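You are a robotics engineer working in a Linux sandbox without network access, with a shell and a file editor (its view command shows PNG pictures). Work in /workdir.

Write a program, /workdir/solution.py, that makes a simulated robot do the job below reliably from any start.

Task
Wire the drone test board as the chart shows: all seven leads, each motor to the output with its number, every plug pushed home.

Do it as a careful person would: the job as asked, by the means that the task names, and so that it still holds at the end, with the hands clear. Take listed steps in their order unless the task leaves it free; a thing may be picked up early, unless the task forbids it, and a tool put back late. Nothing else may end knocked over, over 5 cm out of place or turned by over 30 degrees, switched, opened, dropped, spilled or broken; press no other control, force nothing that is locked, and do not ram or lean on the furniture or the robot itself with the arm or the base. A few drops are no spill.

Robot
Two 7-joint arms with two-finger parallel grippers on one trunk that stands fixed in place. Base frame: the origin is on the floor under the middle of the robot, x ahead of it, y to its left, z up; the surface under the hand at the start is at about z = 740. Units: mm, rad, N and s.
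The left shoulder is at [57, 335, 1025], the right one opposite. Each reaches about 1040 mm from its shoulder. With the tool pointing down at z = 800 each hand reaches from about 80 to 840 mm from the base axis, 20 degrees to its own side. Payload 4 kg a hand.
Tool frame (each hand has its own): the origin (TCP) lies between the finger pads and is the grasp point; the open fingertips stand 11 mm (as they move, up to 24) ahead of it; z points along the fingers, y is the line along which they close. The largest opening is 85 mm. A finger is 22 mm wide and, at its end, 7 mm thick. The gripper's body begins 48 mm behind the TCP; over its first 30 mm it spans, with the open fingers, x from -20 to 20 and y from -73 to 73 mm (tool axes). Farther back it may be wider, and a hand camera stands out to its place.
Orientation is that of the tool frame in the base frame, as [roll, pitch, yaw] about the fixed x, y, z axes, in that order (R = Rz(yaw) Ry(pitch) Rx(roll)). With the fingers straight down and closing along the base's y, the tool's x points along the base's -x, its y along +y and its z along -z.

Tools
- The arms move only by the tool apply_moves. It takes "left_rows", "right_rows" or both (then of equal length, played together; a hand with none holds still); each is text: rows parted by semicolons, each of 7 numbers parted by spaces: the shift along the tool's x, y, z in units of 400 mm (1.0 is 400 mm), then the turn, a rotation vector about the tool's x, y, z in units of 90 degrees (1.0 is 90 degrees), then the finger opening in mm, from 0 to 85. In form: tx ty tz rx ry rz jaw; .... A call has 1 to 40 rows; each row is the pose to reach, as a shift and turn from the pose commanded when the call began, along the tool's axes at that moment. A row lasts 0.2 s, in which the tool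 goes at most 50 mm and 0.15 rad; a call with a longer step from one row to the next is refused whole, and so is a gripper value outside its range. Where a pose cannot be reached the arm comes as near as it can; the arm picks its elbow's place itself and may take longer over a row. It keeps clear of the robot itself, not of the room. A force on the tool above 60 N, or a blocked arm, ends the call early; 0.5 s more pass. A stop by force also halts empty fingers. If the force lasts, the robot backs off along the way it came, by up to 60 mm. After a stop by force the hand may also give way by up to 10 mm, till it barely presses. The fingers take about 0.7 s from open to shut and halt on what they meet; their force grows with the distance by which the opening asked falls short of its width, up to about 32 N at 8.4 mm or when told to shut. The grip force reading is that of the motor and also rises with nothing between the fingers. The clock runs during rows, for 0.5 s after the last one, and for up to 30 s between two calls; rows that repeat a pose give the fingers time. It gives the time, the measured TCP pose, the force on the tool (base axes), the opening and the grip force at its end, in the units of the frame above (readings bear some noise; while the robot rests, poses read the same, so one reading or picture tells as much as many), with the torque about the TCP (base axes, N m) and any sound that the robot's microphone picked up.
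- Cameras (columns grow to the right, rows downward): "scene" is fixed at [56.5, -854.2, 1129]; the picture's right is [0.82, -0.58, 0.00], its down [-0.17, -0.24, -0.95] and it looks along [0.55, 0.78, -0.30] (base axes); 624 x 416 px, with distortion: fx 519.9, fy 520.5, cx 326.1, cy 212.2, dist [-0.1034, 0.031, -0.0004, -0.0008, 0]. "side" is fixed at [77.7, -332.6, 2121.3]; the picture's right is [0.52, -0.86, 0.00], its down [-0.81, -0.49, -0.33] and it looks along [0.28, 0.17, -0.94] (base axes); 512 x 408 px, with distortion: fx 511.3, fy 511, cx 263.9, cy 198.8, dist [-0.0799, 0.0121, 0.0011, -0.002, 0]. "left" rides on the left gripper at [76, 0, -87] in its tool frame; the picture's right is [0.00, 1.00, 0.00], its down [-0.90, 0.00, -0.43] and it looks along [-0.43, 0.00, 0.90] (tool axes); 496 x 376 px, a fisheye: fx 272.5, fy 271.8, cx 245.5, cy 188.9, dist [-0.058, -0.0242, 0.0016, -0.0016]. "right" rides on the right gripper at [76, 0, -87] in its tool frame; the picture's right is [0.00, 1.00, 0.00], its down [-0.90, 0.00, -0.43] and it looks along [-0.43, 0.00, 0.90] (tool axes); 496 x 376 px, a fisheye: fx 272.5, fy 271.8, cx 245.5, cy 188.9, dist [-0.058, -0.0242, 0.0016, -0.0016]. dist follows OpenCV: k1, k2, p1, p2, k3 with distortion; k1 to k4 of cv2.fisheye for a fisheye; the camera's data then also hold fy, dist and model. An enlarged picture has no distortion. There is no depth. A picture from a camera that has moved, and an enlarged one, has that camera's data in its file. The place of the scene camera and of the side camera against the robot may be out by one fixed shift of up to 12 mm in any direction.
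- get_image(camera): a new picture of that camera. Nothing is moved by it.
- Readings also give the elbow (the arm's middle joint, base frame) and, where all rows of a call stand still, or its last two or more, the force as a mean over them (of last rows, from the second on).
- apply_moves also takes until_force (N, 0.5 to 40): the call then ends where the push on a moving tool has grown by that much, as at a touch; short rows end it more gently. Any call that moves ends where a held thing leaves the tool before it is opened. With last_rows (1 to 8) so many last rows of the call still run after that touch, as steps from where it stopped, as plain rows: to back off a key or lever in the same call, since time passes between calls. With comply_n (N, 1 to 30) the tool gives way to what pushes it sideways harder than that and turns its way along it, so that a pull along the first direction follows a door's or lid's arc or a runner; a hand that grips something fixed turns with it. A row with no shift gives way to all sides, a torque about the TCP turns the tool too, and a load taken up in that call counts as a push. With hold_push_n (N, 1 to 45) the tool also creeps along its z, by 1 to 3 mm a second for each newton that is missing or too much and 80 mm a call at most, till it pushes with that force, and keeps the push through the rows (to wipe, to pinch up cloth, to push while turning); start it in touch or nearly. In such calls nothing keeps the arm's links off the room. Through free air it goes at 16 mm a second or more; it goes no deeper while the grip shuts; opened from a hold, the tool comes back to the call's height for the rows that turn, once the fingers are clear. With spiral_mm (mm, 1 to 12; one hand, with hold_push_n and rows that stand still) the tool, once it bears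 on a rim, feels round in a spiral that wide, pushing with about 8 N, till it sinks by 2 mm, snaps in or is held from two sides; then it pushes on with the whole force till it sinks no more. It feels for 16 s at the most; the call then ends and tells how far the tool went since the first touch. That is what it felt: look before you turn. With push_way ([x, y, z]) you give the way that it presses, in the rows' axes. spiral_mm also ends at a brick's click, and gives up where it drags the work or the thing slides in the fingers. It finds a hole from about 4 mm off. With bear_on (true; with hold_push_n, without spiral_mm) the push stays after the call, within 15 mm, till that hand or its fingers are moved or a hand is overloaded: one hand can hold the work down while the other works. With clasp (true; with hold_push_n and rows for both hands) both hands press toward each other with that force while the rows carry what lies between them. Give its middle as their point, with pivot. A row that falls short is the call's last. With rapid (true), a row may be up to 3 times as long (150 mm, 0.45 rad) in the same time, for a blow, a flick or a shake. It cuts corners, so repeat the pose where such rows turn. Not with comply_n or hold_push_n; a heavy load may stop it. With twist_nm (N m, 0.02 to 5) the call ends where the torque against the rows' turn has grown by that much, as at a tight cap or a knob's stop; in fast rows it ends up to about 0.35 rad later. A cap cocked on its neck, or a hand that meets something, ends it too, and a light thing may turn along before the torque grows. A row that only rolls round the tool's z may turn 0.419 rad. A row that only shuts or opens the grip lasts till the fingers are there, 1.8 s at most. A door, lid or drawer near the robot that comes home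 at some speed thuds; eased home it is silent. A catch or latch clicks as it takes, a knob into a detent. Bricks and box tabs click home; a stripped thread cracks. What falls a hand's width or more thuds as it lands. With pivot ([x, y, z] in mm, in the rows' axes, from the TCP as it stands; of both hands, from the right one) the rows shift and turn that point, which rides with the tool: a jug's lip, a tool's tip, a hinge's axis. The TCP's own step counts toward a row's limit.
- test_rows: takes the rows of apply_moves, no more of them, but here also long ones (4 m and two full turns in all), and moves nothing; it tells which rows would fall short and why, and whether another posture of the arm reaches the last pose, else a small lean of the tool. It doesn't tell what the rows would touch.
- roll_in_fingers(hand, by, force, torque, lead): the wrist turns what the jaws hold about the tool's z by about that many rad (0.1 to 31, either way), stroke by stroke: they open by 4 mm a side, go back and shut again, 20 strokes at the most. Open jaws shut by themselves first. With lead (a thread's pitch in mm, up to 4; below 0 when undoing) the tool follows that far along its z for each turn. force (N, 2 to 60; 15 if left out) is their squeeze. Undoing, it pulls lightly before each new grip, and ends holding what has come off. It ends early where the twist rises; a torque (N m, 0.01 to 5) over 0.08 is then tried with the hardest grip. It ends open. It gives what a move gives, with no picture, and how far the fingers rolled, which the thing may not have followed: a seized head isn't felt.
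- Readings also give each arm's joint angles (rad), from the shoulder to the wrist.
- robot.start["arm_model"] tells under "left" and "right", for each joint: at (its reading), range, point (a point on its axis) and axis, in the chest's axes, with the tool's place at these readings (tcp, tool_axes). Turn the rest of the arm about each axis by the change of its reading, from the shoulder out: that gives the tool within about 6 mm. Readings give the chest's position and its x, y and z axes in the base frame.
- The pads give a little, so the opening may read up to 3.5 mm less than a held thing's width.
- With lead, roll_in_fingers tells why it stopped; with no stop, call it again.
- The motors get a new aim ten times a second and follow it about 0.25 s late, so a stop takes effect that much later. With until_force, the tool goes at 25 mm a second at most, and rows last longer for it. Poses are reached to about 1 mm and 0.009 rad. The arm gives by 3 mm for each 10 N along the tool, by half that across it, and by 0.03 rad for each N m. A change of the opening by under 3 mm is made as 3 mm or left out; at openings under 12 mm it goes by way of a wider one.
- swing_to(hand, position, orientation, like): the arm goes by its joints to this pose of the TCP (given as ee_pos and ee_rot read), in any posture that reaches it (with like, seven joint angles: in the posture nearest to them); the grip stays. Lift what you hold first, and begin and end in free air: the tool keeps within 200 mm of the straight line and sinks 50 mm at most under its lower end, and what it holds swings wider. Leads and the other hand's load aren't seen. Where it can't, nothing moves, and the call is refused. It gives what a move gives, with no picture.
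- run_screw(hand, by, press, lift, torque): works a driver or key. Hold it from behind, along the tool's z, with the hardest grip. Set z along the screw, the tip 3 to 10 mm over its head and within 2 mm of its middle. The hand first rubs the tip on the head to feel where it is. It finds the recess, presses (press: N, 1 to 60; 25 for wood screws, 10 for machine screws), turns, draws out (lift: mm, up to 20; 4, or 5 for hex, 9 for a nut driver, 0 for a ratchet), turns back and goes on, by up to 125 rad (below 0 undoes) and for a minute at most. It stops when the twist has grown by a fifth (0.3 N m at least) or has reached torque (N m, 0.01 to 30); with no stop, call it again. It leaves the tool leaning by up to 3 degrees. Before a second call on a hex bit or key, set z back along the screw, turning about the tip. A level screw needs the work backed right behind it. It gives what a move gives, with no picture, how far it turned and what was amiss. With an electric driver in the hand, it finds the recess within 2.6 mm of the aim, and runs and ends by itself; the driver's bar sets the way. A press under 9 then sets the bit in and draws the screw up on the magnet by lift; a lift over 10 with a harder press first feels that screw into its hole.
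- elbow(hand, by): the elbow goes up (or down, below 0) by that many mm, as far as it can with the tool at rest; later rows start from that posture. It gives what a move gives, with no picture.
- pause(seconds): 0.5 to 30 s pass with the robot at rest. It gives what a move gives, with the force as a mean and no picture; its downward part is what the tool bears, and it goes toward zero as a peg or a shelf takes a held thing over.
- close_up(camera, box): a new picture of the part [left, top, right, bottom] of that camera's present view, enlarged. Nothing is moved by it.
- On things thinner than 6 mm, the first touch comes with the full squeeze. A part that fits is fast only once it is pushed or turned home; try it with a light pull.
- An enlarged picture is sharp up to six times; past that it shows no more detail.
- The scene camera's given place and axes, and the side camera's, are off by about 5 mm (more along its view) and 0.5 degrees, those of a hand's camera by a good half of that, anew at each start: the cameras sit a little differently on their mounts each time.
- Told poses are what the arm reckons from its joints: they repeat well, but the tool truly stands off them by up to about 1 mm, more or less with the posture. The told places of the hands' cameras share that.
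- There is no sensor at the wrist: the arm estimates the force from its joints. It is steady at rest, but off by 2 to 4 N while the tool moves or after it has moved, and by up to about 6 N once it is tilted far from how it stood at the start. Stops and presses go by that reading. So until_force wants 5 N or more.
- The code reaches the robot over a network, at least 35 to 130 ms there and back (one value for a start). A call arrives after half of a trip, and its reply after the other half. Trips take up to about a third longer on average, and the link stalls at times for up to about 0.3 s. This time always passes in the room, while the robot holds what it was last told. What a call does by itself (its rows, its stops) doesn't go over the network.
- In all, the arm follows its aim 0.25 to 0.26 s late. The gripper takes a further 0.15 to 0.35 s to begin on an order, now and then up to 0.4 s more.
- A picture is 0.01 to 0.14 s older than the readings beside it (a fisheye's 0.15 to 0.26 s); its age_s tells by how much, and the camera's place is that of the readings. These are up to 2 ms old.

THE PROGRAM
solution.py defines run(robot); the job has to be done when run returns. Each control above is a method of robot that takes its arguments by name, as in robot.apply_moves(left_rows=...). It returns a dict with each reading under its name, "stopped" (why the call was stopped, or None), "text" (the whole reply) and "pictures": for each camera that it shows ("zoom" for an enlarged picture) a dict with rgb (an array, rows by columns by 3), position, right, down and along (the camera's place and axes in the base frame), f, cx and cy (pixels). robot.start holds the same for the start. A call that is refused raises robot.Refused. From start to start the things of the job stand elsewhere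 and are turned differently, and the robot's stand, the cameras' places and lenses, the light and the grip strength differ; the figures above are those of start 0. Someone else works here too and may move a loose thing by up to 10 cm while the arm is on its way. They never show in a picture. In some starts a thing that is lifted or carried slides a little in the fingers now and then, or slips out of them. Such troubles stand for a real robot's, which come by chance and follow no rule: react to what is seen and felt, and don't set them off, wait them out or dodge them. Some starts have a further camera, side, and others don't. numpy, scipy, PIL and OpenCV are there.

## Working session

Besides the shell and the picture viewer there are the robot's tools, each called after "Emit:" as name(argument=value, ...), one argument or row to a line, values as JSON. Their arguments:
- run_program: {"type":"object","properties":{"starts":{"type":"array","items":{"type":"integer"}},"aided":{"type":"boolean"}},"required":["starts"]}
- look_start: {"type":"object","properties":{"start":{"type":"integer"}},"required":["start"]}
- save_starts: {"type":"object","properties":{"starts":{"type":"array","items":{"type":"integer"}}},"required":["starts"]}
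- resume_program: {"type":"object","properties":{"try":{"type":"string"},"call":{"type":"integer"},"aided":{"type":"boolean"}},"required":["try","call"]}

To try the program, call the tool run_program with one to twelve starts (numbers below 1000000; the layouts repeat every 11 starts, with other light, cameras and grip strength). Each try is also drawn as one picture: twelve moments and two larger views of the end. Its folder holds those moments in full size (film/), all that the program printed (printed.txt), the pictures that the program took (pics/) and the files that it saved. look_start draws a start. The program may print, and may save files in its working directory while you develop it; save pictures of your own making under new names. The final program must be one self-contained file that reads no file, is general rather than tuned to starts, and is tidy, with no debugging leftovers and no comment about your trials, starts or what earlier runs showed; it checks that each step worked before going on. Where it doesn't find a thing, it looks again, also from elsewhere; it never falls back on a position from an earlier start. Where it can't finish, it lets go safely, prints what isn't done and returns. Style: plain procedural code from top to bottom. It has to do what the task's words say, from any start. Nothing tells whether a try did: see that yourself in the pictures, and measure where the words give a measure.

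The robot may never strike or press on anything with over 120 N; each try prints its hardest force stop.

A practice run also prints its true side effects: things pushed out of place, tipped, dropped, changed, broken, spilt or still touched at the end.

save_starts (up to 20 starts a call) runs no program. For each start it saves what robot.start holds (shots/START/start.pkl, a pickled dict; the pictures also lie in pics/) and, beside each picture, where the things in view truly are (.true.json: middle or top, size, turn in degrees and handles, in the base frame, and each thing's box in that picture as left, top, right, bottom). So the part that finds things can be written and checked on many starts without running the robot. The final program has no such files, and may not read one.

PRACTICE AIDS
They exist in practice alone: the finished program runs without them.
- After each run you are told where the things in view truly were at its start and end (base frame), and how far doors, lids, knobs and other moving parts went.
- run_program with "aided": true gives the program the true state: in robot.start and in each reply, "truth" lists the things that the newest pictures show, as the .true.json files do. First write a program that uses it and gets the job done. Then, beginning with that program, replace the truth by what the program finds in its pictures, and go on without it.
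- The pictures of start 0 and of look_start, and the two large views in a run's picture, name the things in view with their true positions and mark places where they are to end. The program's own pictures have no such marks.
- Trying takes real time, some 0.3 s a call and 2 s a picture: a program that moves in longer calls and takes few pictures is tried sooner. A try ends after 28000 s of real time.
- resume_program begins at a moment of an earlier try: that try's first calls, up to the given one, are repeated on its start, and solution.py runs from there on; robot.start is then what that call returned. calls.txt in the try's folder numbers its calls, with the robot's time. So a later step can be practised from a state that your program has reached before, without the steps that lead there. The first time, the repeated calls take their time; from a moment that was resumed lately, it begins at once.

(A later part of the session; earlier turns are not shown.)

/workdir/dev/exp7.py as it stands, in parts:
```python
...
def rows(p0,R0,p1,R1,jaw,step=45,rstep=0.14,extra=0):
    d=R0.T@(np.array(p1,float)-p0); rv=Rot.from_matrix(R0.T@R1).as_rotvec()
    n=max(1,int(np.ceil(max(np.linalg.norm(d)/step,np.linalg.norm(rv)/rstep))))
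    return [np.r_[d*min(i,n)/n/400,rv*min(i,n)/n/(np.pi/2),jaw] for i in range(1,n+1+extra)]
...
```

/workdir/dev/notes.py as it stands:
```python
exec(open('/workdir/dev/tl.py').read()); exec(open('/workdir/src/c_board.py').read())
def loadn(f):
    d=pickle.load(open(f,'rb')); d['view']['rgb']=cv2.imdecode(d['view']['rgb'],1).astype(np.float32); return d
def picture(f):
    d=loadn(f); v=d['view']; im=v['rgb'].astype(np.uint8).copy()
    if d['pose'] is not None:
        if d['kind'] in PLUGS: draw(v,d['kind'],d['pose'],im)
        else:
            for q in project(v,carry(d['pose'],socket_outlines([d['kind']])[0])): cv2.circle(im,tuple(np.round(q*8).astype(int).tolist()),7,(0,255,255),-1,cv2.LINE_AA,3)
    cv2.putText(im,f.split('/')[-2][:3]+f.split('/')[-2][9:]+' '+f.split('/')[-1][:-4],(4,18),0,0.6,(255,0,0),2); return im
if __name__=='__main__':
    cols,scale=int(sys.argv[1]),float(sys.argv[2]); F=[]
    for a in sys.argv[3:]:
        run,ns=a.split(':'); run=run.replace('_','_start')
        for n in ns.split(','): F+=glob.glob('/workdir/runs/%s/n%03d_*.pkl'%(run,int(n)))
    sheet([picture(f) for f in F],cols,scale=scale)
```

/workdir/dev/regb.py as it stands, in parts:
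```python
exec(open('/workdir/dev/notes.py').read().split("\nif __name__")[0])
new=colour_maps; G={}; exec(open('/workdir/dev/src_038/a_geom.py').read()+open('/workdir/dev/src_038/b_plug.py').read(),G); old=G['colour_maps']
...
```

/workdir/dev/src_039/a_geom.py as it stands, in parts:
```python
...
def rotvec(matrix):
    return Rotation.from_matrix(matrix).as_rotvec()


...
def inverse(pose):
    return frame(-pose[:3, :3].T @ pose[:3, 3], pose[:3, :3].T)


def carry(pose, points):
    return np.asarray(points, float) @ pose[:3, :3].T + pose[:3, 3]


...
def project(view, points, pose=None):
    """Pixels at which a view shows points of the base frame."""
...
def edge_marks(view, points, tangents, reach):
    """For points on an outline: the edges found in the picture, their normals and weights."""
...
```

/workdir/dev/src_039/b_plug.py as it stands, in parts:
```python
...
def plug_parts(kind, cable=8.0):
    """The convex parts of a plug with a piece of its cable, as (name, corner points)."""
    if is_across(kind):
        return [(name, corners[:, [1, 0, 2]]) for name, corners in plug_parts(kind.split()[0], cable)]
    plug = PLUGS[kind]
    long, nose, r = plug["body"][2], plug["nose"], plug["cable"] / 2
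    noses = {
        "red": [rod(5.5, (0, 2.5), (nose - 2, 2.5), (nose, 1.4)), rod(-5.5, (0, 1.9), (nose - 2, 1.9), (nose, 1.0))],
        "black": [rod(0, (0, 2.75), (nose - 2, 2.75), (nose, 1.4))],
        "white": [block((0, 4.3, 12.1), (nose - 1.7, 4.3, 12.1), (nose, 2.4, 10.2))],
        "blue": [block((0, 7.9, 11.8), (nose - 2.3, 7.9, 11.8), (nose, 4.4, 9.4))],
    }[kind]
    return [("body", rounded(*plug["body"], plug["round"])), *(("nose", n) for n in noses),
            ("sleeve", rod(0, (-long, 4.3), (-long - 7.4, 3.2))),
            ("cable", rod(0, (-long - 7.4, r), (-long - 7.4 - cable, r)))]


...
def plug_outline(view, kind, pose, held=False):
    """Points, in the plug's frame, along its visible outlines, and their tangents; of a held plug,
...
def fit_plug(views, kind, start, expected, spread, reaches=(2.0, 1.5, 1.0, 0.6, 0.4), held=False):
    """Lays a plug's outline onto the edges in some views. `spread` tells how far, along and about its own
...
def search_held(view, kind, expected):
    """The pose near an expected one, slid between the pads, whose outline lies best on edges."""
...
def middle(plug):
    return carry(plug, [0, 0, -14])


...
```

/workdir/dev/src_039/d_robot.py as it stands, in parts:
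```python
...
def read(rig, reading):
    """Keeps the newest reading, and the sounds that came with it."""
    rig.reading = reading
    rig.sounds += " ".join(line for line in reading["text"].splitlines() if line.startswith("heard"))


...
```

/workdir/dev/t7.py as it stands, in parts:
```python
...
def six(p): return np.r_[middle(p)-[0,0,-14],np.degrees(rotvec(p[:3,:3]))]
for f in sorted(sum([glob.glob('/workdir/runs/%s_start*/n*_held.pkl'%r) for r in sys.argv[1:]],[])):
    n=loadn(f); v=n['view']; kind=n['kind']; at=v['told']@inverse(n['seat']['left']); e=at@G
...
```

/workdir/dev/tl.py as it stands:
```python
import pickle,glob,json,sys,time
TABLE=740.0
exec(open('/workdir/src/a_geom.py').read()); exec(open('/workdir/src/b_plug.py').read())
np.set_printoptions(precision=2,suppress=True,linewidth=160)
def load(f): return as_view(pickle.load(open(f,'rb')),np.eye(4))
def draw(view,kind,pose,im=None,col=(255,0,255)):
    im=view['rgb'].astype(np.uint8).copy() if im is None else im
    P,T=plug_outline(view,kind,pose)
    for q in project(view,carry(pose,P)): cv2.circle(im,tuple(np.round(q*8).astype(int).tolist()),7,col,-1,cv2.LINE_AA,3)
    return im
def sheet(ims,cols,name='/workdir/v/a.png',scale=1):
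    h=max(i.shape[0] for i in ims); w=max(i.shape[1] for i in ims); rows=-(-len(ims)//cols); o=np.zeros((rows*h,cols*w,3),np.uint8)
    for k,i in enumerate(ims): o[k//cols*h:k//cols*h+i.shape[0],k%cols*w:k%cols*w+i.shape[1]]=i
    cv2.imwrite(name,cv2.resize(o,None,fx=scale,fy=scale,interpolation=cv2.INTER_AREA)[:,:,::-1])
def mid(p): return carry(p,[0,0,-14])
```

View /workdir/v/a.png

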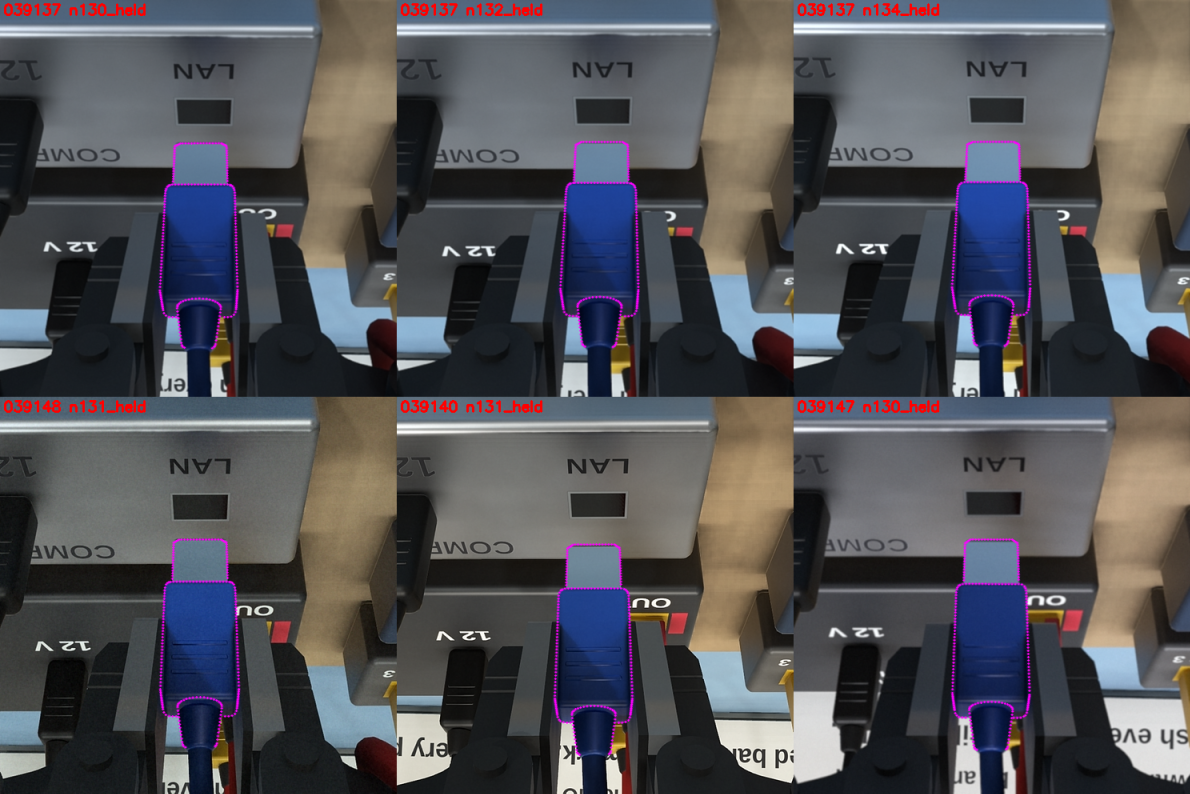

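```bash
cd /workdir; cat > dev/cal.py <<'E'
exec(open('/workdir/dev/notes.py').read().split("\nif __name__")[0])
import re
def firsts(kind,runs):
    out=[]
    for run in runs:
        F=sorted(glob.glob(run+'/n*.pkl'))
        for a,b in zip(F,F[1:]):
            if a.endswith('closer.pkl') and b.endswith('held.pkl'):
                d=loadn(b)
                if d['kind']==kind: out.append((d['view'],d['pose']@inverse(d['kw']['moved']),b))
    return out
if __name__=='__main__':
  kind=sys.argv[1]; ims=[]; rows=[]
  for v,e,name in firsts(kind,sorted(glob.glob('/workdir/runs/03[789]_*')))[:24]:
    st=search_held(v,kind,e); p,s=fit_plug([v],kind,st,st,[0.15,0.7,1,0.5,0.15,0.3],(1,0.7,0.5,0.4),held=True)
    P,T=plug_outline(v,kind,p,True); scale=v['focal'][0]/np.linalg.norm(middle(p)-v['pose'][:3,3])
    found,normals,w=edge_marks(v,carry(p,P),T@p[:3,:3].T,0.8*scale); q=project(v,carry(p,P))
    g=np.sum((found-q)*normals,1)/scale
    rows.append(np.c_[P,T,g,w,normals])
  R=np.vstack(rows); R=R[R[:,7]>0.5]
  import collections; D=collections.defaultdict(list)
  for r in R:
    vert=abs(r[9])<0.7
    if vert: D[('side',int(np.floor(r[2]/3)*3),int(round(abs(r[1]))))].append(r[6]*r[8]*np.sign(r[1]))
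    else: D[('across',int(round(r[2])),int(round(r[0])))].append(-r[6]*r[9])
  for k in sorted(D):
    if len(D[k])>25: print(k,len(D[k]),np.percentile(D[k],[25,50,75]))
E
python3 dev/cal.py blue; python3 dev/cal.py "blue across"
```

```text
('across', -33, -2) 44 [-0.2  -0.12 -0.05]
('across', -33, -1) 47 [-0.06  0.03  0.09]
('across', -26, -5) 100 [-0.14 -0.07  0.  ]
('across', -26, 2) 60 [-0.61 -0.56 -0.48]
('across', -26, 3) 91 [-0.46  0.12  0.5 ]
('across', -26, 4) 111 [0.15 0.25 0.33]
('across', 0, 5) 480 [-0.01  0.01  0.03]
('across', 11, 4) 48 [-0.1  -0.06 -0.03]
('across', 12, 3) 70 [-0.14 -0.09 -0.05]
('across', 13, 2) 44 [-0.5  -0.45 -0.4 ]
('across', 13, 3) 47 [-0.31 -0.26 -0.2 ]
('across', 14, 2) 267 [-0.58 -0.51 -0.41]
('side', -36, 3) 72 [-0.08 -0.04 -0.  ]
('side', -33, 3) 119 [-0.05 -0.02  0.  ]
('side', -33, 4) 96 [-0.02  0.01  0.03]
('side', -30, 4) 192 [0.01 0.04 0.06]
('side', -27, 4) 157 [-0.55 -0.28  0.03]
('side', -6, 7) 209 [0.02 0.05 0.07]
('side', -3, 7) 215 [0.04 0.06 0.09]
('side', 0, 6) 143 [-0.04 -0.02 -0.  ]
('side', 3, 6) 216 [-0.04 -0.02  0.  ]
('side', 6, 6) 192 [-0.04 -0.02 -0.  ]
('side', 9, 6) 144 [-0.04 -0.02 -0.  ]
('across', -33, -2) 44 [-0.15  0.02  0.11]
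('across', -33, -1) 47 [-0.01  0.12  0.24]
('across', -26, 2) 57 [-0.53 -0.44 -0.37]
('across', -26, 3) 48 [-0.57 -0.45 -0.3 ]
('across', -26, 4) 73 [-0.25 -0.16  0.09]
('across', 0, 7) 363 [0.01 0.02 0.04]
('across', 12, 5) 71 [-0.22 -0.17 -0.12]
('across', 13, 5) 73 [-0.27 -0.22 -0.17]
('across', 14, 5) 167 [-0.22 -0.12 -0.03]
('side', -36, 3) 71 [-0.2  -0.11 -0.02]
('side', -33, 3) 120 [-0.09 -0.05 -0.02]
('side', -33, 4) 96 [-0.06 -0.02  0.01]
('side', -30, 4) 192 [-0.03  0.01  0.05]
('side', -27, 4) 158 [-0.33 -0.19 -0.  ]
('side', -6, 6) 214 [-0.02  0.    0.03]
('side', -3, 6) 213 [-0.    0.02  0.05]
('side', 0, 4) 145 [0.04 0.06 0.08]
('side', 3, 4) 216 [0.04 0.06 0.08]
('side', 6, 4) 215 [0.04 0.06 0.08]
('side', 9, 4) 145 [0.02 0.05 0.08]
```

```bash
cd /workdir; sed -i 's/(nose, 4.4, 9.4))\]/(nose, 2.9, 9.0))]/' src/b_plug.py; python3 dev/cal.py blue | grep "across', 1"; python3 dev/cal.py "blue across" | grep "across', 1"; cat > dev/cal2.py <<'E'
exec(open('/workdir/dev/cal.py').read().split("\nif __name__")[0])
for kind in sys.argv[1:]:
  o=[]
  for v,e,name in firsts(kind,sorted(glob.glob('/workdir/runs/03[789]_*')))[:30]:
    st=search_held(v,kind,e); p,s=fit_plug([v],kind,st,st,[0.15,0.7,1,0.5,0.15,0.3],(1,0.7,0.5,0.4),held=True)
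    p2,s2=fit_plug([v],kind,st,st,[1.5,0.7,2,0.5,3,0.3],(1,0.7,0.5,0.4),held=True); m=inverse(p)@p2
    o.append((s,s2-s,np.degrees(rotvec(m[:3,:3]))[1],carry(m,[0,0,-17])[0]))
  o=np.array(o); print(kind); 
  for n,c in zip(('firm','gain','pivot','x'),o.T): print('  ',n,np.percentile(c,[0,10,50,90,100]))
E
python3 dev/cal2.py blue "blue across" red black white "white across"
```

```text
('across', 11, 4) 47 [-0.07 -0.02  0.02]
('across', 12, 3) 96 [-0.02  0.03  0.08]
('across', 13, 2) 120 [-0.09 -0.02  0.05]
('across', 14, 1) 308 [-0.33 -0.15 -0.08]
('across', 11, 6) 48 [-0.15 -0.13 -0.06]
('across', 12, 5) 71 [-0.08 -0.06 -0.  ]
('across', 13, 5) 119 [-0.01  0.02  0.07]
('across', 14, 4) 97 [-0.03  0.02  0.07]
blue
   firm [0.76 0.79 0.85 0.87 0.91]
   gain [-0.01  0.    0.03  0.1   0.12]
   pivot [-2.35 -1.9  -0.87 -0.49 -0.22]
   x [-0.61 -0.29  0.49  0.93  1.65]
blue across
   firm [0.77 0.81 0.85 0.89 0.91]
   gain [-0.02 -0.01  0.01  0.08  0.11]
   pivot [-0.81 -0.19  0.06  0.5   0.81]
   x [-1.23 -0.63  0.14  0.62  1.39]
red
   firm [0.69 0.8  0.87 0.92 0.94]
   gain [-0.04 -0.02  0.    0.07  0.15]
   pivot [-1.13 -0.26  0.45  0.8   0.95]
   x [-0.92 -0.53 -0.09  0.63  1.27]
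black
   firm [0.56 0.64 0.79 0.89 0.92]
   gain [-0.01 -0.    0.02  0.15  0.2 ]
   pivot [-1.12 -0.92 -0.43  0.7   0.91]
   x [-0.72  0.5   0.79  1.53  2.73]
white
   firm [0.73 0.79 0.87 0.9  0.97]
   gain [-0.03 -0.01  0.01  0.08  0.2 ]
   pivot [-1.78 -0.85 -0.09  0.26  0.81]
   x [-0.53 -0.09  0.32  1.27  1.63]
white across
   firm [0.5  0.69 0.86 0.89 0.92]
   gain [-0.01  0.    0.05  0.14  0.27]
   pivot [-0.57  0.13  0.76  1.19  1.34]
   x [-2.9  -0.45  0.03  1.04  1.36]
```

```bash
cd /workdir; wc -l src/*.py; cat build.sh; grep -n "def fit_held" -A70 src/b_plug.py
```

```text
  135 src/a_geom.py
  276 src/b_plug.py
   97 src/c_board.py
  224 src/d_robot.py
  725 src/e_task.py
   59 src/z_debug.py
 1516 total
#!/bin/sh
cd /workdir; cat src/[a-e]_*.py "$@" src/z_debug.py > solution.py; python3 -c "import ast;ast.parse(open('/workdir/solution.py').read())"
214:def fit_held(view, kind, expected):
215-    """The pose of a plug between the pads and the share of its outline that fits. It is taken to have
216-    pivoted there only where that fits clearly better."""
217-    def fit(pivot, spread):
218-        start = search_held(view, kind, expected @ frame([0, 0, -17], turn(Y, pivot)) @ frame([0, 0, 17]))
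219-        return fit_plug([view], kind, start, start, spread, (1, 0.7, 0.5, 0.4), held=True)
220-
221-    plug, share = fit(0, [0.3, 0.7, 1, 0.5, 0.7, 0.3])
222-    pivoted = [fit(pivot, [1.5, 0.7, 2, 0.5, 3, 0.3]) for pivot in range(-18, 19, 6) if share < 0.8]
223-    return max([(plug, share)] + [pair for pair in pivoted if pair[1] > share + 0.1], key=lambda pair: pair[1])
224-
225-
226-def crossing(views, points):
227-    """Where the rays from two views through a point each come closest to one another, and how far from them that is."""
228-    eyes = [view["pose"][:3, 3] for view in views]
229-    across = [np.eye(3) - np.outer(unit(point - eye), unit(point - eye)) for eye, point in zip(eyes, points)]
230-    place = np.linalg.solve(sum(across), sum(a @ eye for a, eye in zip(across, eyes)))
231-    return place, np.linalg.norm(across[0] @ (place - eyes[0]))
232-
233-
234-def spun(plug, degrees):
235-    """The same plug, turned about the upright through its middle."""
236-    return plug_at(middle(plug), turn(Z, degrees) @ plug[:3, :3])
237-
238-
239-def leaning(plug, tilts, rolls):
240-    """A hanging plug's poses when it is tilted by these angles, each in all directions, and rolled by those."""
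241-    ways = [turn(turn(Z, way) @ X, tilt) for tilt in tilts for way in np.linspace(0, 360, 1 + tilt // 4, endpoint=False)]
242-    return [plug_at(middle(plug), way @ turn(Z, roll) @ plug[:3, :3]) for way in ways for roll in rolls]
243-
244-
245-def plug_in_views(views, kind, upright, tilts):
246-    """The pose of a plug that hangs near an upright one, from two views, and the share of its outline that fits."""
247-    poses = leaning(upright, tilts, range(-60, 91, 30))
248-    pairs = sorted(zip(*(search_plug(view, kind, poses, Z, 20, 1.2, cable=8) for view in views)),
249-                   key=lambda pair: -pair[0][0] * pair[1][0])
250-    starts = [plug_at(crossing(views, [middle(a), middle(b)])[0], a[:3, :3]) for (_, a), (_, b) in pairs[:12]]
251-    return max((fit_plug(views, kind, start, start, [4, 4, 4, 10, 10, 15], (3, 2, 1.2, 0.6, 0.6)) for start in starts),
252-               key=lambda fit: fit[1])
253-
254-
255-def middle(plug):
256-    return carry(plug, [0, 0, -14])
257-
258-
259-def plug_at(place, axes):
260-    """The pose of a plug with these axes and the middle of its body at this place."""
261-    return frame(place, axes) @ frame([0, 0, 14])
262-
263-
264-def lying(kind, place, level, degrees, on_edge=False):
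265-    """A plug that lies on a level, flat or on its narrow side, with its pins toward a heading."""
266-    axes = turn(Z, degrees) @ np.c_[Z, -Y, X] @ turn(Z, 90 * on_edge)
267-    return plug_at([place[0], place[1], level + PLUGS[kind]["body"][int(on_edge)] / 2], axes)
268-
269-
270-def band_side(view, plug):
271-    """Above 0 where a red lead's plug shows its band on the plug's +y side, below 0 on the other."""
272-    face = 5.5 * np.sign(carry(inverse(plug), view["pose"][:3, 3])[0])
273-    along, across = np.meshgrid(np.linspace(-10, -3.5, 6), np.linspace(7, 9.5, 4))
274-    green = [np.median(tints(sample(view["rgb"], project(view, carry(
275-        plug, np.dstack([0 * along + face, side * across, along])))))[..., 1]) for side in (1, -1)]
276-    return green[1] - green[0]
```

```bash
cd /workdir; cat src/a_geom.py src/b_plug.py
```

```text
"""Wires the drone test board: seven leads, each taken up with two hands and pushed home."""
import time
from contextlib import suppress
from itertools import product
from types import SimpleNamespace

import cv2
import numpy as np
from scipy.ndimage import gaussian_filter1d, maximum_filter
from scipy.optimize import least_squares
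from scipy.spatial.transform import Rotation

# ---------------------------------------------------------------- geometry

X, Y, Z = np.eye(3)
DOWN = np.diag([-1.0, 1.0, -1.0])


def unit(v):
    return v / np.maximum(np.linalg.norm(v, axis=-1, keepdims=True), 1e-9)


def turn(axis, degrees):
    return Rotation.from_rotvec(unit(np.asarray(axis, float)) * np.radians(degrees)).as_matrix()


def rotvec(matrix):
    return Rotation.from_matrix(matrix).as_rotvec()


def frame(place, axes=np.eye(3)):
    pose = np.eye(4)
    pose[:3, :3], pose[:3, 3] = axes, place
    return pose


def inverse(pose):
    return frame(-pose[:3, :3].T @ pose[:3, 3], pose[:3, :3].T)


def carry(pose, points):
    return np.asarray(points, float) @ pose[:3, :3].T + pose[:3, 3]


def nudge(six):
    """The small pose given by a shift in mm and a rotation vector in degrees."""
    return frame(six[:3], Rotation.from_rotvec(np.radians(six[3:6])).as_matrix())


def shifted(pose, shift):
    return frame(pose[:3, 3] + shift, pose[:3, :3])


def apart(a, b):
    """Distance in mm and angle in degrees between two poses."""
    return (np.linalg.norm(a[:3, 3] - b[:3, 3]),
            np.degrees(np.linalg.norm(rotvec(a[:3, :3].T @ b[:3, :3]))))


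def heading(v):
    return np.degrees(np.arctan2(v[1], v[0]))


def wrap(degrees):
    return (degrees + 180) % 360 - 180


# ---------------------------------------------------------------- pictures

def project(view, points, pose=None):
    """Pixels at which a view shows points of the base frame."""
    v = carry(inverse(view["pose"] if pose is None else pose), points)
    if view["dist"] is None:
        flat = v[..., :2] / np.maximum(v[..., 2:], 1.0)
    else:
        r = np.maximum(np.linalg.norm(v[..., :2], axis=-1, keepdims=True), 1e-9)
        angle = np.minimum(np.arctan2(r, v[..., 2:]), 1.5)
        bent = angle * (1 + sum(k * angle ** (2 * i + 2) for i, k in enumerate(view["dist"])))
        flat = v[..., :2] / r * bent
    return flat * view["focal"] + view["middle"]


def as_view(picture, mount):
    told = frame(picture["position"], np.c_[picture["right"], picture["down"], picture["along"]])
    told[:3, :3] = Rotation.from_matrix(told[:3, :3]).as_matrix()
    return {"rgb": picture["rgb"].astype(np.float32), "told": told, "pose": told @ mount,
            "focal": np.array([picture["f"], picture.get("fy", picture["f"])]),
            "middle": np.array([picture["cx"], picture["cy"]]) - 0.5,
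            "dist": picture["dist"] if picture.get("model") == "fisheye" else None}


def sample(image, pixels):
    pixels = pixels.astype(np.float32)
    return cv2.remap(image, pixels[..., 0], pixels[..., 1], cv2.INTER_LINEAR, borderMode=cv2.BORDER_REPLICATE)


def in_picture(view, pixels, margin=0):
    size = np.array(view["rgb"].shape[1::-1])
    return np.all((pixels >= margin) & (pixels <= size - 1 - margin), axis=-1)


def find_edges(view, pixels, normals, reach):
    """The strongest colour step near each pixel along its normal: its place and its strength."""
    step = max(0.5, reach / 16)
    along = np.arange(-reach - 3 * step, reach + 3.1 * step, step)
    lines = pixels[:, None] + along[:, None] * normals[:, None]
    aside = (normals[:, ::-1] * [1, -1])[:, None] * max(1.0, step)
    profile = sum(sample(view["rgb"], lines + k * aside) for k in (-1, 0, 1)) / 3
    slope = np.linalg.norm(gaussian_filter1d(profile, 1.5, axis=1, order=1), axis=2)
    peaks = (slope[:, 1:-1] >= slope[:, :-2]) & (slope[:, 1:-1] > slope[:, 2:]) & (abs(along[1:-1]) <= reach)
    merit = peaks * np.sqrt(slope[:, 1:-1]) * np.exp(-0.8 * (along[1:-1] / reach) ** 2)
    best, rows = merit.argmax(axis=1) + 1, np.arange(len(pixels))
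    before, top, after = (slope[rows, best + k] for k in (-1, 0, 1))
    offset = along[best] + step * 0.5 * (before - after) / np.minimum(before - 2 * top + after, -1e-6)
    strength = top * 4 * peaks[rows, best - 1] * in_picture(view, pixels, reach + 2)
    return pixels + np.clip(offset, -reach, reach)[:, None] * normals, strength


def edge_marks(view, points, tangents, reach):
    """For points on an outline: the edges found in the picture, their normals and weights."""
    pixels = project(view, points)
    way = unit(project(view, points + 0.2 * tangents) - pixels)
    normals = way[:, ::-1] * [1, -1]
    found, strength = find_edges(view, pixels, normals, reach)
    return found, normals, np.clip((strength - 6) / 20, 0, 1)


def fit_to_edges(gaps, weights, values, spread, soft):
    """Values, held to zero by their spreads, that make the gaps to the edges small; wide gaps count little."""
    slopes = np.stack([gaps(values + step) - gaps(values - step) for step in 0.01 * np.eye(len(values))], axis=1) / 0.02
    idle = gaps(values) - slopes @ values
    for _ in range(12):
        pulls = slopes.T * weights / (1 + ((idle + slopes @ values) / soft) ** 2) / 0.25 ** 2
        values = np.linalg.solve(pulls @ slopes + np.diag(1 / spread ** 2), -pulls @ idle)
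    return values

# ---------------------------------------------------------------- plugs
# A plug's frame lies in the middle of its body's front face: z along the pins, y along its width
# (toward the red band), x through its thickness. The fingers close along y. A plug that is taken
# "across", by its wide faces, counts as a kind of its own with x and y exchanged.

PLUGS = {
    "red": {"body": (11.0, 21.0, 28.0), "round": 1.5, "nose": 9.7, "cable": 4.6, "colours": ("yellow", "red")},
    "black": {"body": (11.0, 13.0, 28.0), "round": 2.5, "nose": 9.5, "cable": 3.6, "colours": ("black", "black")},
    "white": {"body": (10.0, 17.0, 28.0), "round": 1.5, "nose": 9.0, "cable": 4.0, "colours": ("white", "white")},
    "blue": {"body": (11.9, 14.85, 25.9), "round": 1.5, "nose": 13.5, "cable": 4.6, "colours": ("blue", "blue")},
}
PLUGS["white across"] = dict(PLUGS["white"], body=(17.0, 10.0, 28.0))
PLUGS["blue across"] = dict(PLUGS["blue"], body=(14.85, 11.9, 25.9))


def is_across(kind):
    return kind.endswith("across")


def rod(y, *rings):
    """Corner points of a round part, from (z, radius) pairs."""
    a = np.arange(20) * np.pi / 10
    return np.vstack([np.c_[r * np.cos(a), y + r * np.sin(a), z + 0 * a] for z, r in rings])


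def block(*rings):
    """Corner points of an angular part, from (z, thickness, width) triples."""
    return np.array([(i * t / 2, j * w / 2, z) for z, t, w in rings for i in (-1, 1) for j in (-1, 1)])


def rounded(thick, wide, long, radius):
    corners = block((-radius, thick - 2 * radius, wide - 2 * radius),
                    (radius - long, thick - 2 * radius, wide - 2 * radius))
    ways = unit(np.array([(i, j, k) for i in range(3) for j in range(3) for k in range(3)][1:], float))
    return np.vstack([c + radius * ways * np.sign(c + [0, 0, long / 2]) for c in corners])


def plug_parts(kind, cable=8.0):
    """The convex parts of a plug with a piece of its cable, as (name, corner points)."""
    if is_across(kind):
        return [(name, corners[:, [1, 0, 2]]) for name, corners in plug_parts(kind.split()[0], cable)]
    plug = PLUGS[kind]
    long, nose, r = plug["body"][2], plug["nose"], plug["cable"] / 2
    noses = {
        "red": [rod(5.5, (0, 2.5), (nose - 2, 2.5), (nose, 1.4)), rod(-5.5, (0, 1.9), (nose - 2, 1.9), (nose, 1.0))],
        "black": [rod(0, (0, 2.75), (nose - 2, 2.75), (nose, 1.4))],
        "white": [block((0, 4.3, 12.1), (nose - 1.7, 4.3, 12.1), (nose, 2.4, 10.2))],
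        "blue": [block((0, 7.9, 11.8), (nose - 2.3, 7.9, 11.8), (nose, 2.9, 9.0))],
    }[kind]
    return [("body", rounded(*plug["body"], plug["round"])), *(("nose", n) for n in noses),
            ("sleeve", rod(0, (-long, 4.3), (-long - 7.4, 3.2))),
            ("cable", rod(0, (-long - 7.4, r), (-long - 7.4 - cable, r)))]


def silhouettes(view, parts, pose):
    """The parts as a view shows them, the farthest first: name, outline in the plug and in pixels."""
    eye = carry(inverse(pose), view["pose"][:3, 3])
    shown = []
    for name, corners in sorted(parts, key=lambda part: tuple(
            -abs(eye[i] - np.clip(eye[i], part[1][:, i].min(), part[1][:, i].max())) for i in (2, 1))):
        pixels = project(view, carry(pose, corners)).astype(np.float32)
        hull = cv2.convexHull(pixels, returnPoints=False)[:, 0]
        shown.append((name, corners[hull], pixels[hull]))
    return shown


def plug_outline(view, kind, pose, held=False):
    """Points, in the plug's frame, along its visible outlines, and their tangents; of a held plug,
    not those beside the finger pads."""
    shown = silhouettes(view, plug_parts(kind), pose)
    points, tangents = [], []
    for i, (name, corners, _) in enumerate(shown):
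        if name == "cable":
            continue
        sides = np.roll(corners, -1, axis=0) - corners
        ends = np.r_[0, np.cumsum(np.linalg.norm(sides, axis=1))]
        places = np.arange(0.35, ends[-1], 0.7)
        side = np.searchsorted(ends, places) - 1
        ways = unit(sides[side])
        along = corners[side] + ways * (places - ends[side])[:, None]
        for point, way, pixel in zip(along, ways, project(view, carry(pose, along))):
            if held and name == "body" and point[2] < -6 and abs(point[1]) > PLUGS[kind]["body"][1] / 2 - 1.5:
                continue
            if all(cv2.pointPolygonTest(cover, tuple(pixel), True) < -2 for _, _, cover in shown[i + 1:]):
                points.append(point)
                tangents.append(way)
    return np.array(points), np.array(tangents)


def ramp(values, low, high):
    return np.clip((values - low) / (high - low), 0, 1)


def tints(rgb):
    """Red against blue, green against both, and brightness, all as logarithms."""
    red, green, blue = np.moveaxis(np.log(rgb + 12), -1, 0)
    return np.stack([red - blue, green - (red + blue) / 2, (red + green + blue) / 3], axis=-1)


def table_tints(rgb):
    """The tints of the light blue table top in a picture, or None if it hardly shows."""
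    t = tints(rgb[::3, ::3]).reshape(-1, 3)
    t = t[(t[:, 0] < -0.09) & (t[:, 0] > -0.8) & (abs(t[:, 1]) < 0.13) & (t[:, 2] > 4.3)]
    if len(t) < 0.04 * rgb[::3, ::3, 0].size:
        return None
    return np.median(t[t[:, 2] >= np.percentile(t[:, 2], 40)], axis=0)


def colour_maps(rgb, table):
    """How much each pixel looks like each colour, from 0 to 1; where a face glares, a paler colour will do."""
    table = np.array([-0.3, 0.03, 5.2]) if table is None else table
    warm, green, bright = np.moveaxis(tints(rgb) - table, -1, 0)
    grey, glare = max(-table[0], 0.16), ramp(bright, -0.3, -0.1)
    neutral = ramp(warm / grey, 0.3, 0.7) * ramp(warm - grey, 0.45, 0.3)
    return {
        "yellow": ramp(warm - grey + 0.25 * glare, 0.25, 0.55) * ramp(green + 0.02 * glare, 0.02, 0.1),
        "red": ramp(warm - grey, 0.2, 0.5) * ramp(green, -0.05, -0.15),
        "blue": ramp(warm + 1.5 * np.clip(green, -0.15, 0), -0.2, -0.45) * ramp(green, 0.12, 0.04),
        "black": np.maximum(ramp(bright, -0.7, -1.0) * ramp(abs(warm - 0.8 * grey), 0.5, 0.3),
                            ramp(bright, -0.25, -0.5) * neutral),
        "white": ramp(bright, -0.9, -0.6) * neutral,
        "table": ramp(warm / grey, 0.7, 0.3) * ramp(warm, -0.45, -0.25) * ramp(bright, -1.0, -0.7),
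    }


def search_plug(view, kind, poses, normal, radius, scale, cable=12.0, count=None):
    """Slides a plug, in each of some poses, over the plane through them. Gives (score, pose) pairs:
    the best place for each pose, or with `count` so many best places of all."""
    eye, centre = view["pose"][:3, 3], middle(poses[0])
    normal = unit(normal) * np.sign(normal @ (centre - eye))
    first = unit(np.cross(normal, Y if abs(normal[1]) < 0.7 else X))
    axes = np.c_[first, np.cross(normal, first), normal]
    local = axes.T @ (centre - eye)
    flat = {"pose": frame(eye, axes), "focal": scale * local[2], "middle": -scale * local[:2], "dist": None}
    parts = plug_parts(kind, cable)
    shapes = [silhouettes(flat, parts, pose) for pose in poses]
    half = int(max(abs(pixels).max() for shape in shapes for _, _, pixels in shape) + 5 * scale)
    span = half + int(radius * scale)
    steps = np.arange(-span, span + 1) / scale
    pixels = project(view, centre + steps[None, :, None] * axes[:, 0] + steps[:, None, None] * axes[:, 1])
    maps = colour_maps(sample(view["rgb"], pixels), table_tints(view["rgb"]))
    body_map, cable_map = ((maps[c] * in_picture(view, pixels)).astype(np.float32) for c in PLUGS[kind]["colours"])
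    if kind == "red":
        body_map = np.maximum(body_map, 0.5 * cable_map)
    rim_map = np.float32(np.maximum(body_map, 0.5 * (1 - maps["table"])))
    scores = []
    for shape in shapes:
        label = np.zeros((2 * half + 1, 2 * half + 1), np.uint8)
        for name, _, outline in shape:
            cv2.fillConvexPoly(label, np.round((outline + half) * 16).astype(np.int32),
                               {"body": 1, "cable": 2, "sleeve": 3 if kind == "red" else 1, "nose": 3}[name], shift=4)
        gap = cv2.distanceTransform((label == 0).astype(np.uint8), cv2.DIST_L2, 3) / scale
        around = (gap > 1.5 / scale) & (gap < 5)
        by_cord = cv2.dilate((label == 2).astype(np.uint8), np.ones((int(9 * scale),) * 2)) > 0
        body, rim, cord, cord_rim = (
            cv2.matchTemplate(colour, np.float32(mask / max(mask.sum(), 1)), cv2.TM_CCORR) for colour, mask in
            ((body_map, label == 1), (rim_map, around), (cable_map, label == 2), (cable_map, around & by_cord)))
        scores.append(body ** 2 * (1 - rim) ** 2 * (0.55 + 0.45 * (cord - cord_rim)))
    if count is None:
        peaks = [(i, *np.unravel_index(score.argmax(), score.shape)) for i, score in enumerate(scores)]
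    else:
        best, which = np.max(scores, axis=0), np.argmax(scores, axis=0)
        rows, columns = np.nonzero(best == maximum_filter(best, int(15 * scale)))
        peaks = [(which[rows[i], columns[i]], rows[i], columns[i]) for i in np.argsort(-best[rows, columns])[:count]]
    return [(float(scores[i][row, column]), shifted(poses[i], axes[:, :2] @ (np.array([column, row]) - span + half) / scale))
            for i, row, column in peaks]


def fit_plug(views, kind, start, expected, spread, reaches=(2.0, 1.5, 1.0, 0.6, 0.4), held=False):
    """Lays a plug's outline onto the edges in some views. `spread` tells how far, along and about its own
    axes, it may be from `expected`. Gives the pose and the share of the outline that met an edge."""
    centre = frame([0, 0, -14])
    scales = [view["focal"][0] / np.linalg.norm(middle(start) - view["pose"][:3, 3]) for view in views]
    offset = inverse(expected @ centre) @ start @ centre
    values = np.r_[offset[:3, 3], np.degrees(rotvec(offset[:3, :3])), np.zeros(2 * len(views))]
    spread = np.r_[spread, np.full(2 * len(views), 0.25 if len(views) > 1 else 0.02)]

    def pose_of(values):
        return expected @ centre @ nudge(values) @ inverse(centre)

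    def gaps(values):
        pose = pose_of(values)
        return np.concatenate([np.sum(((project(view, carry(pose, points)) - found) / scale + drift) * normals, axis=1)
                               for view, scale, drift, (points, found, normals, _) in
                               zip(views, scales, values[6:].reshape(-1, 2), marks)])

    for reach in reaches:
        pose, marks = pose_of(values), []
        for view, scale, drift in zip(views, scales, values[6:].reshape(-1, 2)):
            points, tangents = plug_outline(view, kind, pose, held)
            marks.append((points, *edge_marks(dict(view, middle=view["middle"] + drift * scale), carry(pose, points),
                                              tangents @ pose[:3, :3].T, max(2.0, reach * scale))))
        weights = np.concatenate([mark[3] for mark in marks])
        values = fit_to_edges(gaps, weights, values, spread, reach / 4)
    return pose_of(values), float(np.mean((abs(gaps(values)) < 0.22) * np.minimum(2 * weights, 1)))


def search_held(view, kind, expected):
    """The pose near an expected one, slid between the pads, whose outline lies best on edges."""
    points, tangents = plug_outline(view, kind, expected, held=True)
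    scale = view["focal"][0] / np.linalg.norm(middle(expected) - view["pose"][:3, 3])
    soft = cv2.GaussianBlur(16 * np.sqrt(view["rgb"]), (0, 0), 0.35 * scale)
    way = unit(project(view, carry(expected, points + 0.2 * tangents)) - project(view, carry(expected, points)))
    shifts = np.mgrid[0:1, -2.4:2.5:0.3, -13:13.1:0.3].reshape(3, -1).T
    pixels = project(view, carry(expected, points + shifts[:, None]))
    across, down = (sample(cv2.Sobel(soft, cv2.CV_32F, dx, 1 - dx) * scale / 8, pixels) for dx in (1, 0))
    over = np.sum((across * way[:, 1:] - down * way[:, :1]) ** 2, axis=2)
    along = np.sum((across * way[:, :1] + down * way[:, 1:]) ** 2, axis=2)
    scores = np.mean(np.tanh(np.sqrt(np.maximum(over - 2 * along, 0)) / 40), axis=1) - 0.006 * abs(shifts[:, 2])
    return expected @ frame(shifts[scores.argmax()])


def fit_held(view, kind, expected):
    """The pose of a plug between the pads and the share of its outline that fits. It is taken to have
    pivoted there only where that fits clearly better."""
    def fit(pivot, spread):
        start = search_held(view, kind, expected @ frame([0, 0, -17], turn(Y, pivot)) @ frame([0, 0, 17]))
        return fit_plug([view], kind, start, start, spread, (1, 0.7, 0.5, 0.4), held=True)

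    plug, share = fit(0, [0.3, 0.7, 1, 0.5, 0.7, 0.3])
    pivoted = [fit(pivot, [1.5, 0.7, 2, 0.5, 3, 0.3]) for pivot in range(-18, 19, 6) if share < 0.8]
    return max([(plug, share)] + [pair for pair in pivoted if pair[1] > share + 0.1], key=lambda pair: pair[1])


def crossing(views, points):
    """Where the rays from two views through a point each come closest to one another, and how far from them that is."""
    eyes = [view["pose"][:3, 3] for view in views]
    across = [np.eye(3) - np.outer(unit(point - eye), unit(point - eye)) for eye, point in zip(eyes, points)]
    place = np.linalg.solve(sum(across), sum(a @ eye for a, eye in zip(across, eyes)))
    return place, np.linalg.norm(across[0] @ (place - eyes[0]))


def spun(plug, degrees):
    """The same plug, turned about the upright through its middle."""
    return plug_at(middle(plug), turn(Z, degrees) @ plug[:3, :3])


def leaning(plug, tilts, rolls):
    """A hanging plug's poses when it is tilted by these angles, each in all directions, and rolled by those."""
    ways = [turn(turn(Z, way) @ X, tilt) for tilt in tilts for way in np.linspace(0, 360, 1 + tilt // 4, endpoint=False)]
    return [plug_at(middle(plug), way @ turn(Z, roll) @ plug[:3, :3]) for way in ways for roll in rolls]


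def plug_in_views(views, kind, upright, tilts):
    """The pose of a plug that hangs near an upright one, from two views, and the share of its outline that fits."""
    poses = leaning(upright, tilts, range(-60, 91, 30))
    pairs = sorted(zip(*(search_plug(view, kind, poses, Z, 20, 1.2, cable=8) for view in views)),
                   key=lambda pair: -pair[0][0] * pair[1][0])
    starts = [plug_at(crossing(views, [middle(a), middle(b)])[0], a[:3, :3]) for (_, a), (_, b) in pairs[:12]]
    return max((fit_plug(views, kind, start, start, [4, 4, 4, 10, 10, 15], (3, 2, 1.2, 0.6, 0.6)) for start in starts),
               key=lambda fit: fit[1])


def middle(plug):
    return carry(plug, [0, 0, -14])


def plug_at(place, axes):
    """The pose of a plug with these axes and the middle of its body at this place."""
    return frame(place, axes) @ frame([0, 0, 14])


def lying(kind, place, level, degrees, on_edge=False):
    """A plug that lies on a level, flat or on its narrow side, with its pins toward a heading."""
    axes = turn(Z, degrees) @ np.c_[Z, -Y, X] @ turn(Z, 90 * on_edge)
    return plug_at([place[0], place[1], level + PLUGS[kind]["body"][int(on_edge)] / 2], axes)


def band_side(view, plug):
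    """Above 0 where a red lead's plug shows its band on the plug's +y side, below 0 on the other."""
    face = 5.5 * np.sign(carry(inverse(plug), view["pose"][:3, 3])[0])
    along, across = np.meshgrid(np.linspace(-10, -3.5, 6), np.linspace(7, 9.5, 4))
    green = [np.median(tints(sample(view["rgb"], project(view, carry(
        plug, np.dstack([0 * along + face, side * across, along])))))[..., 1]) for side in (1, -1)]
    return green[1] - green[0]
```

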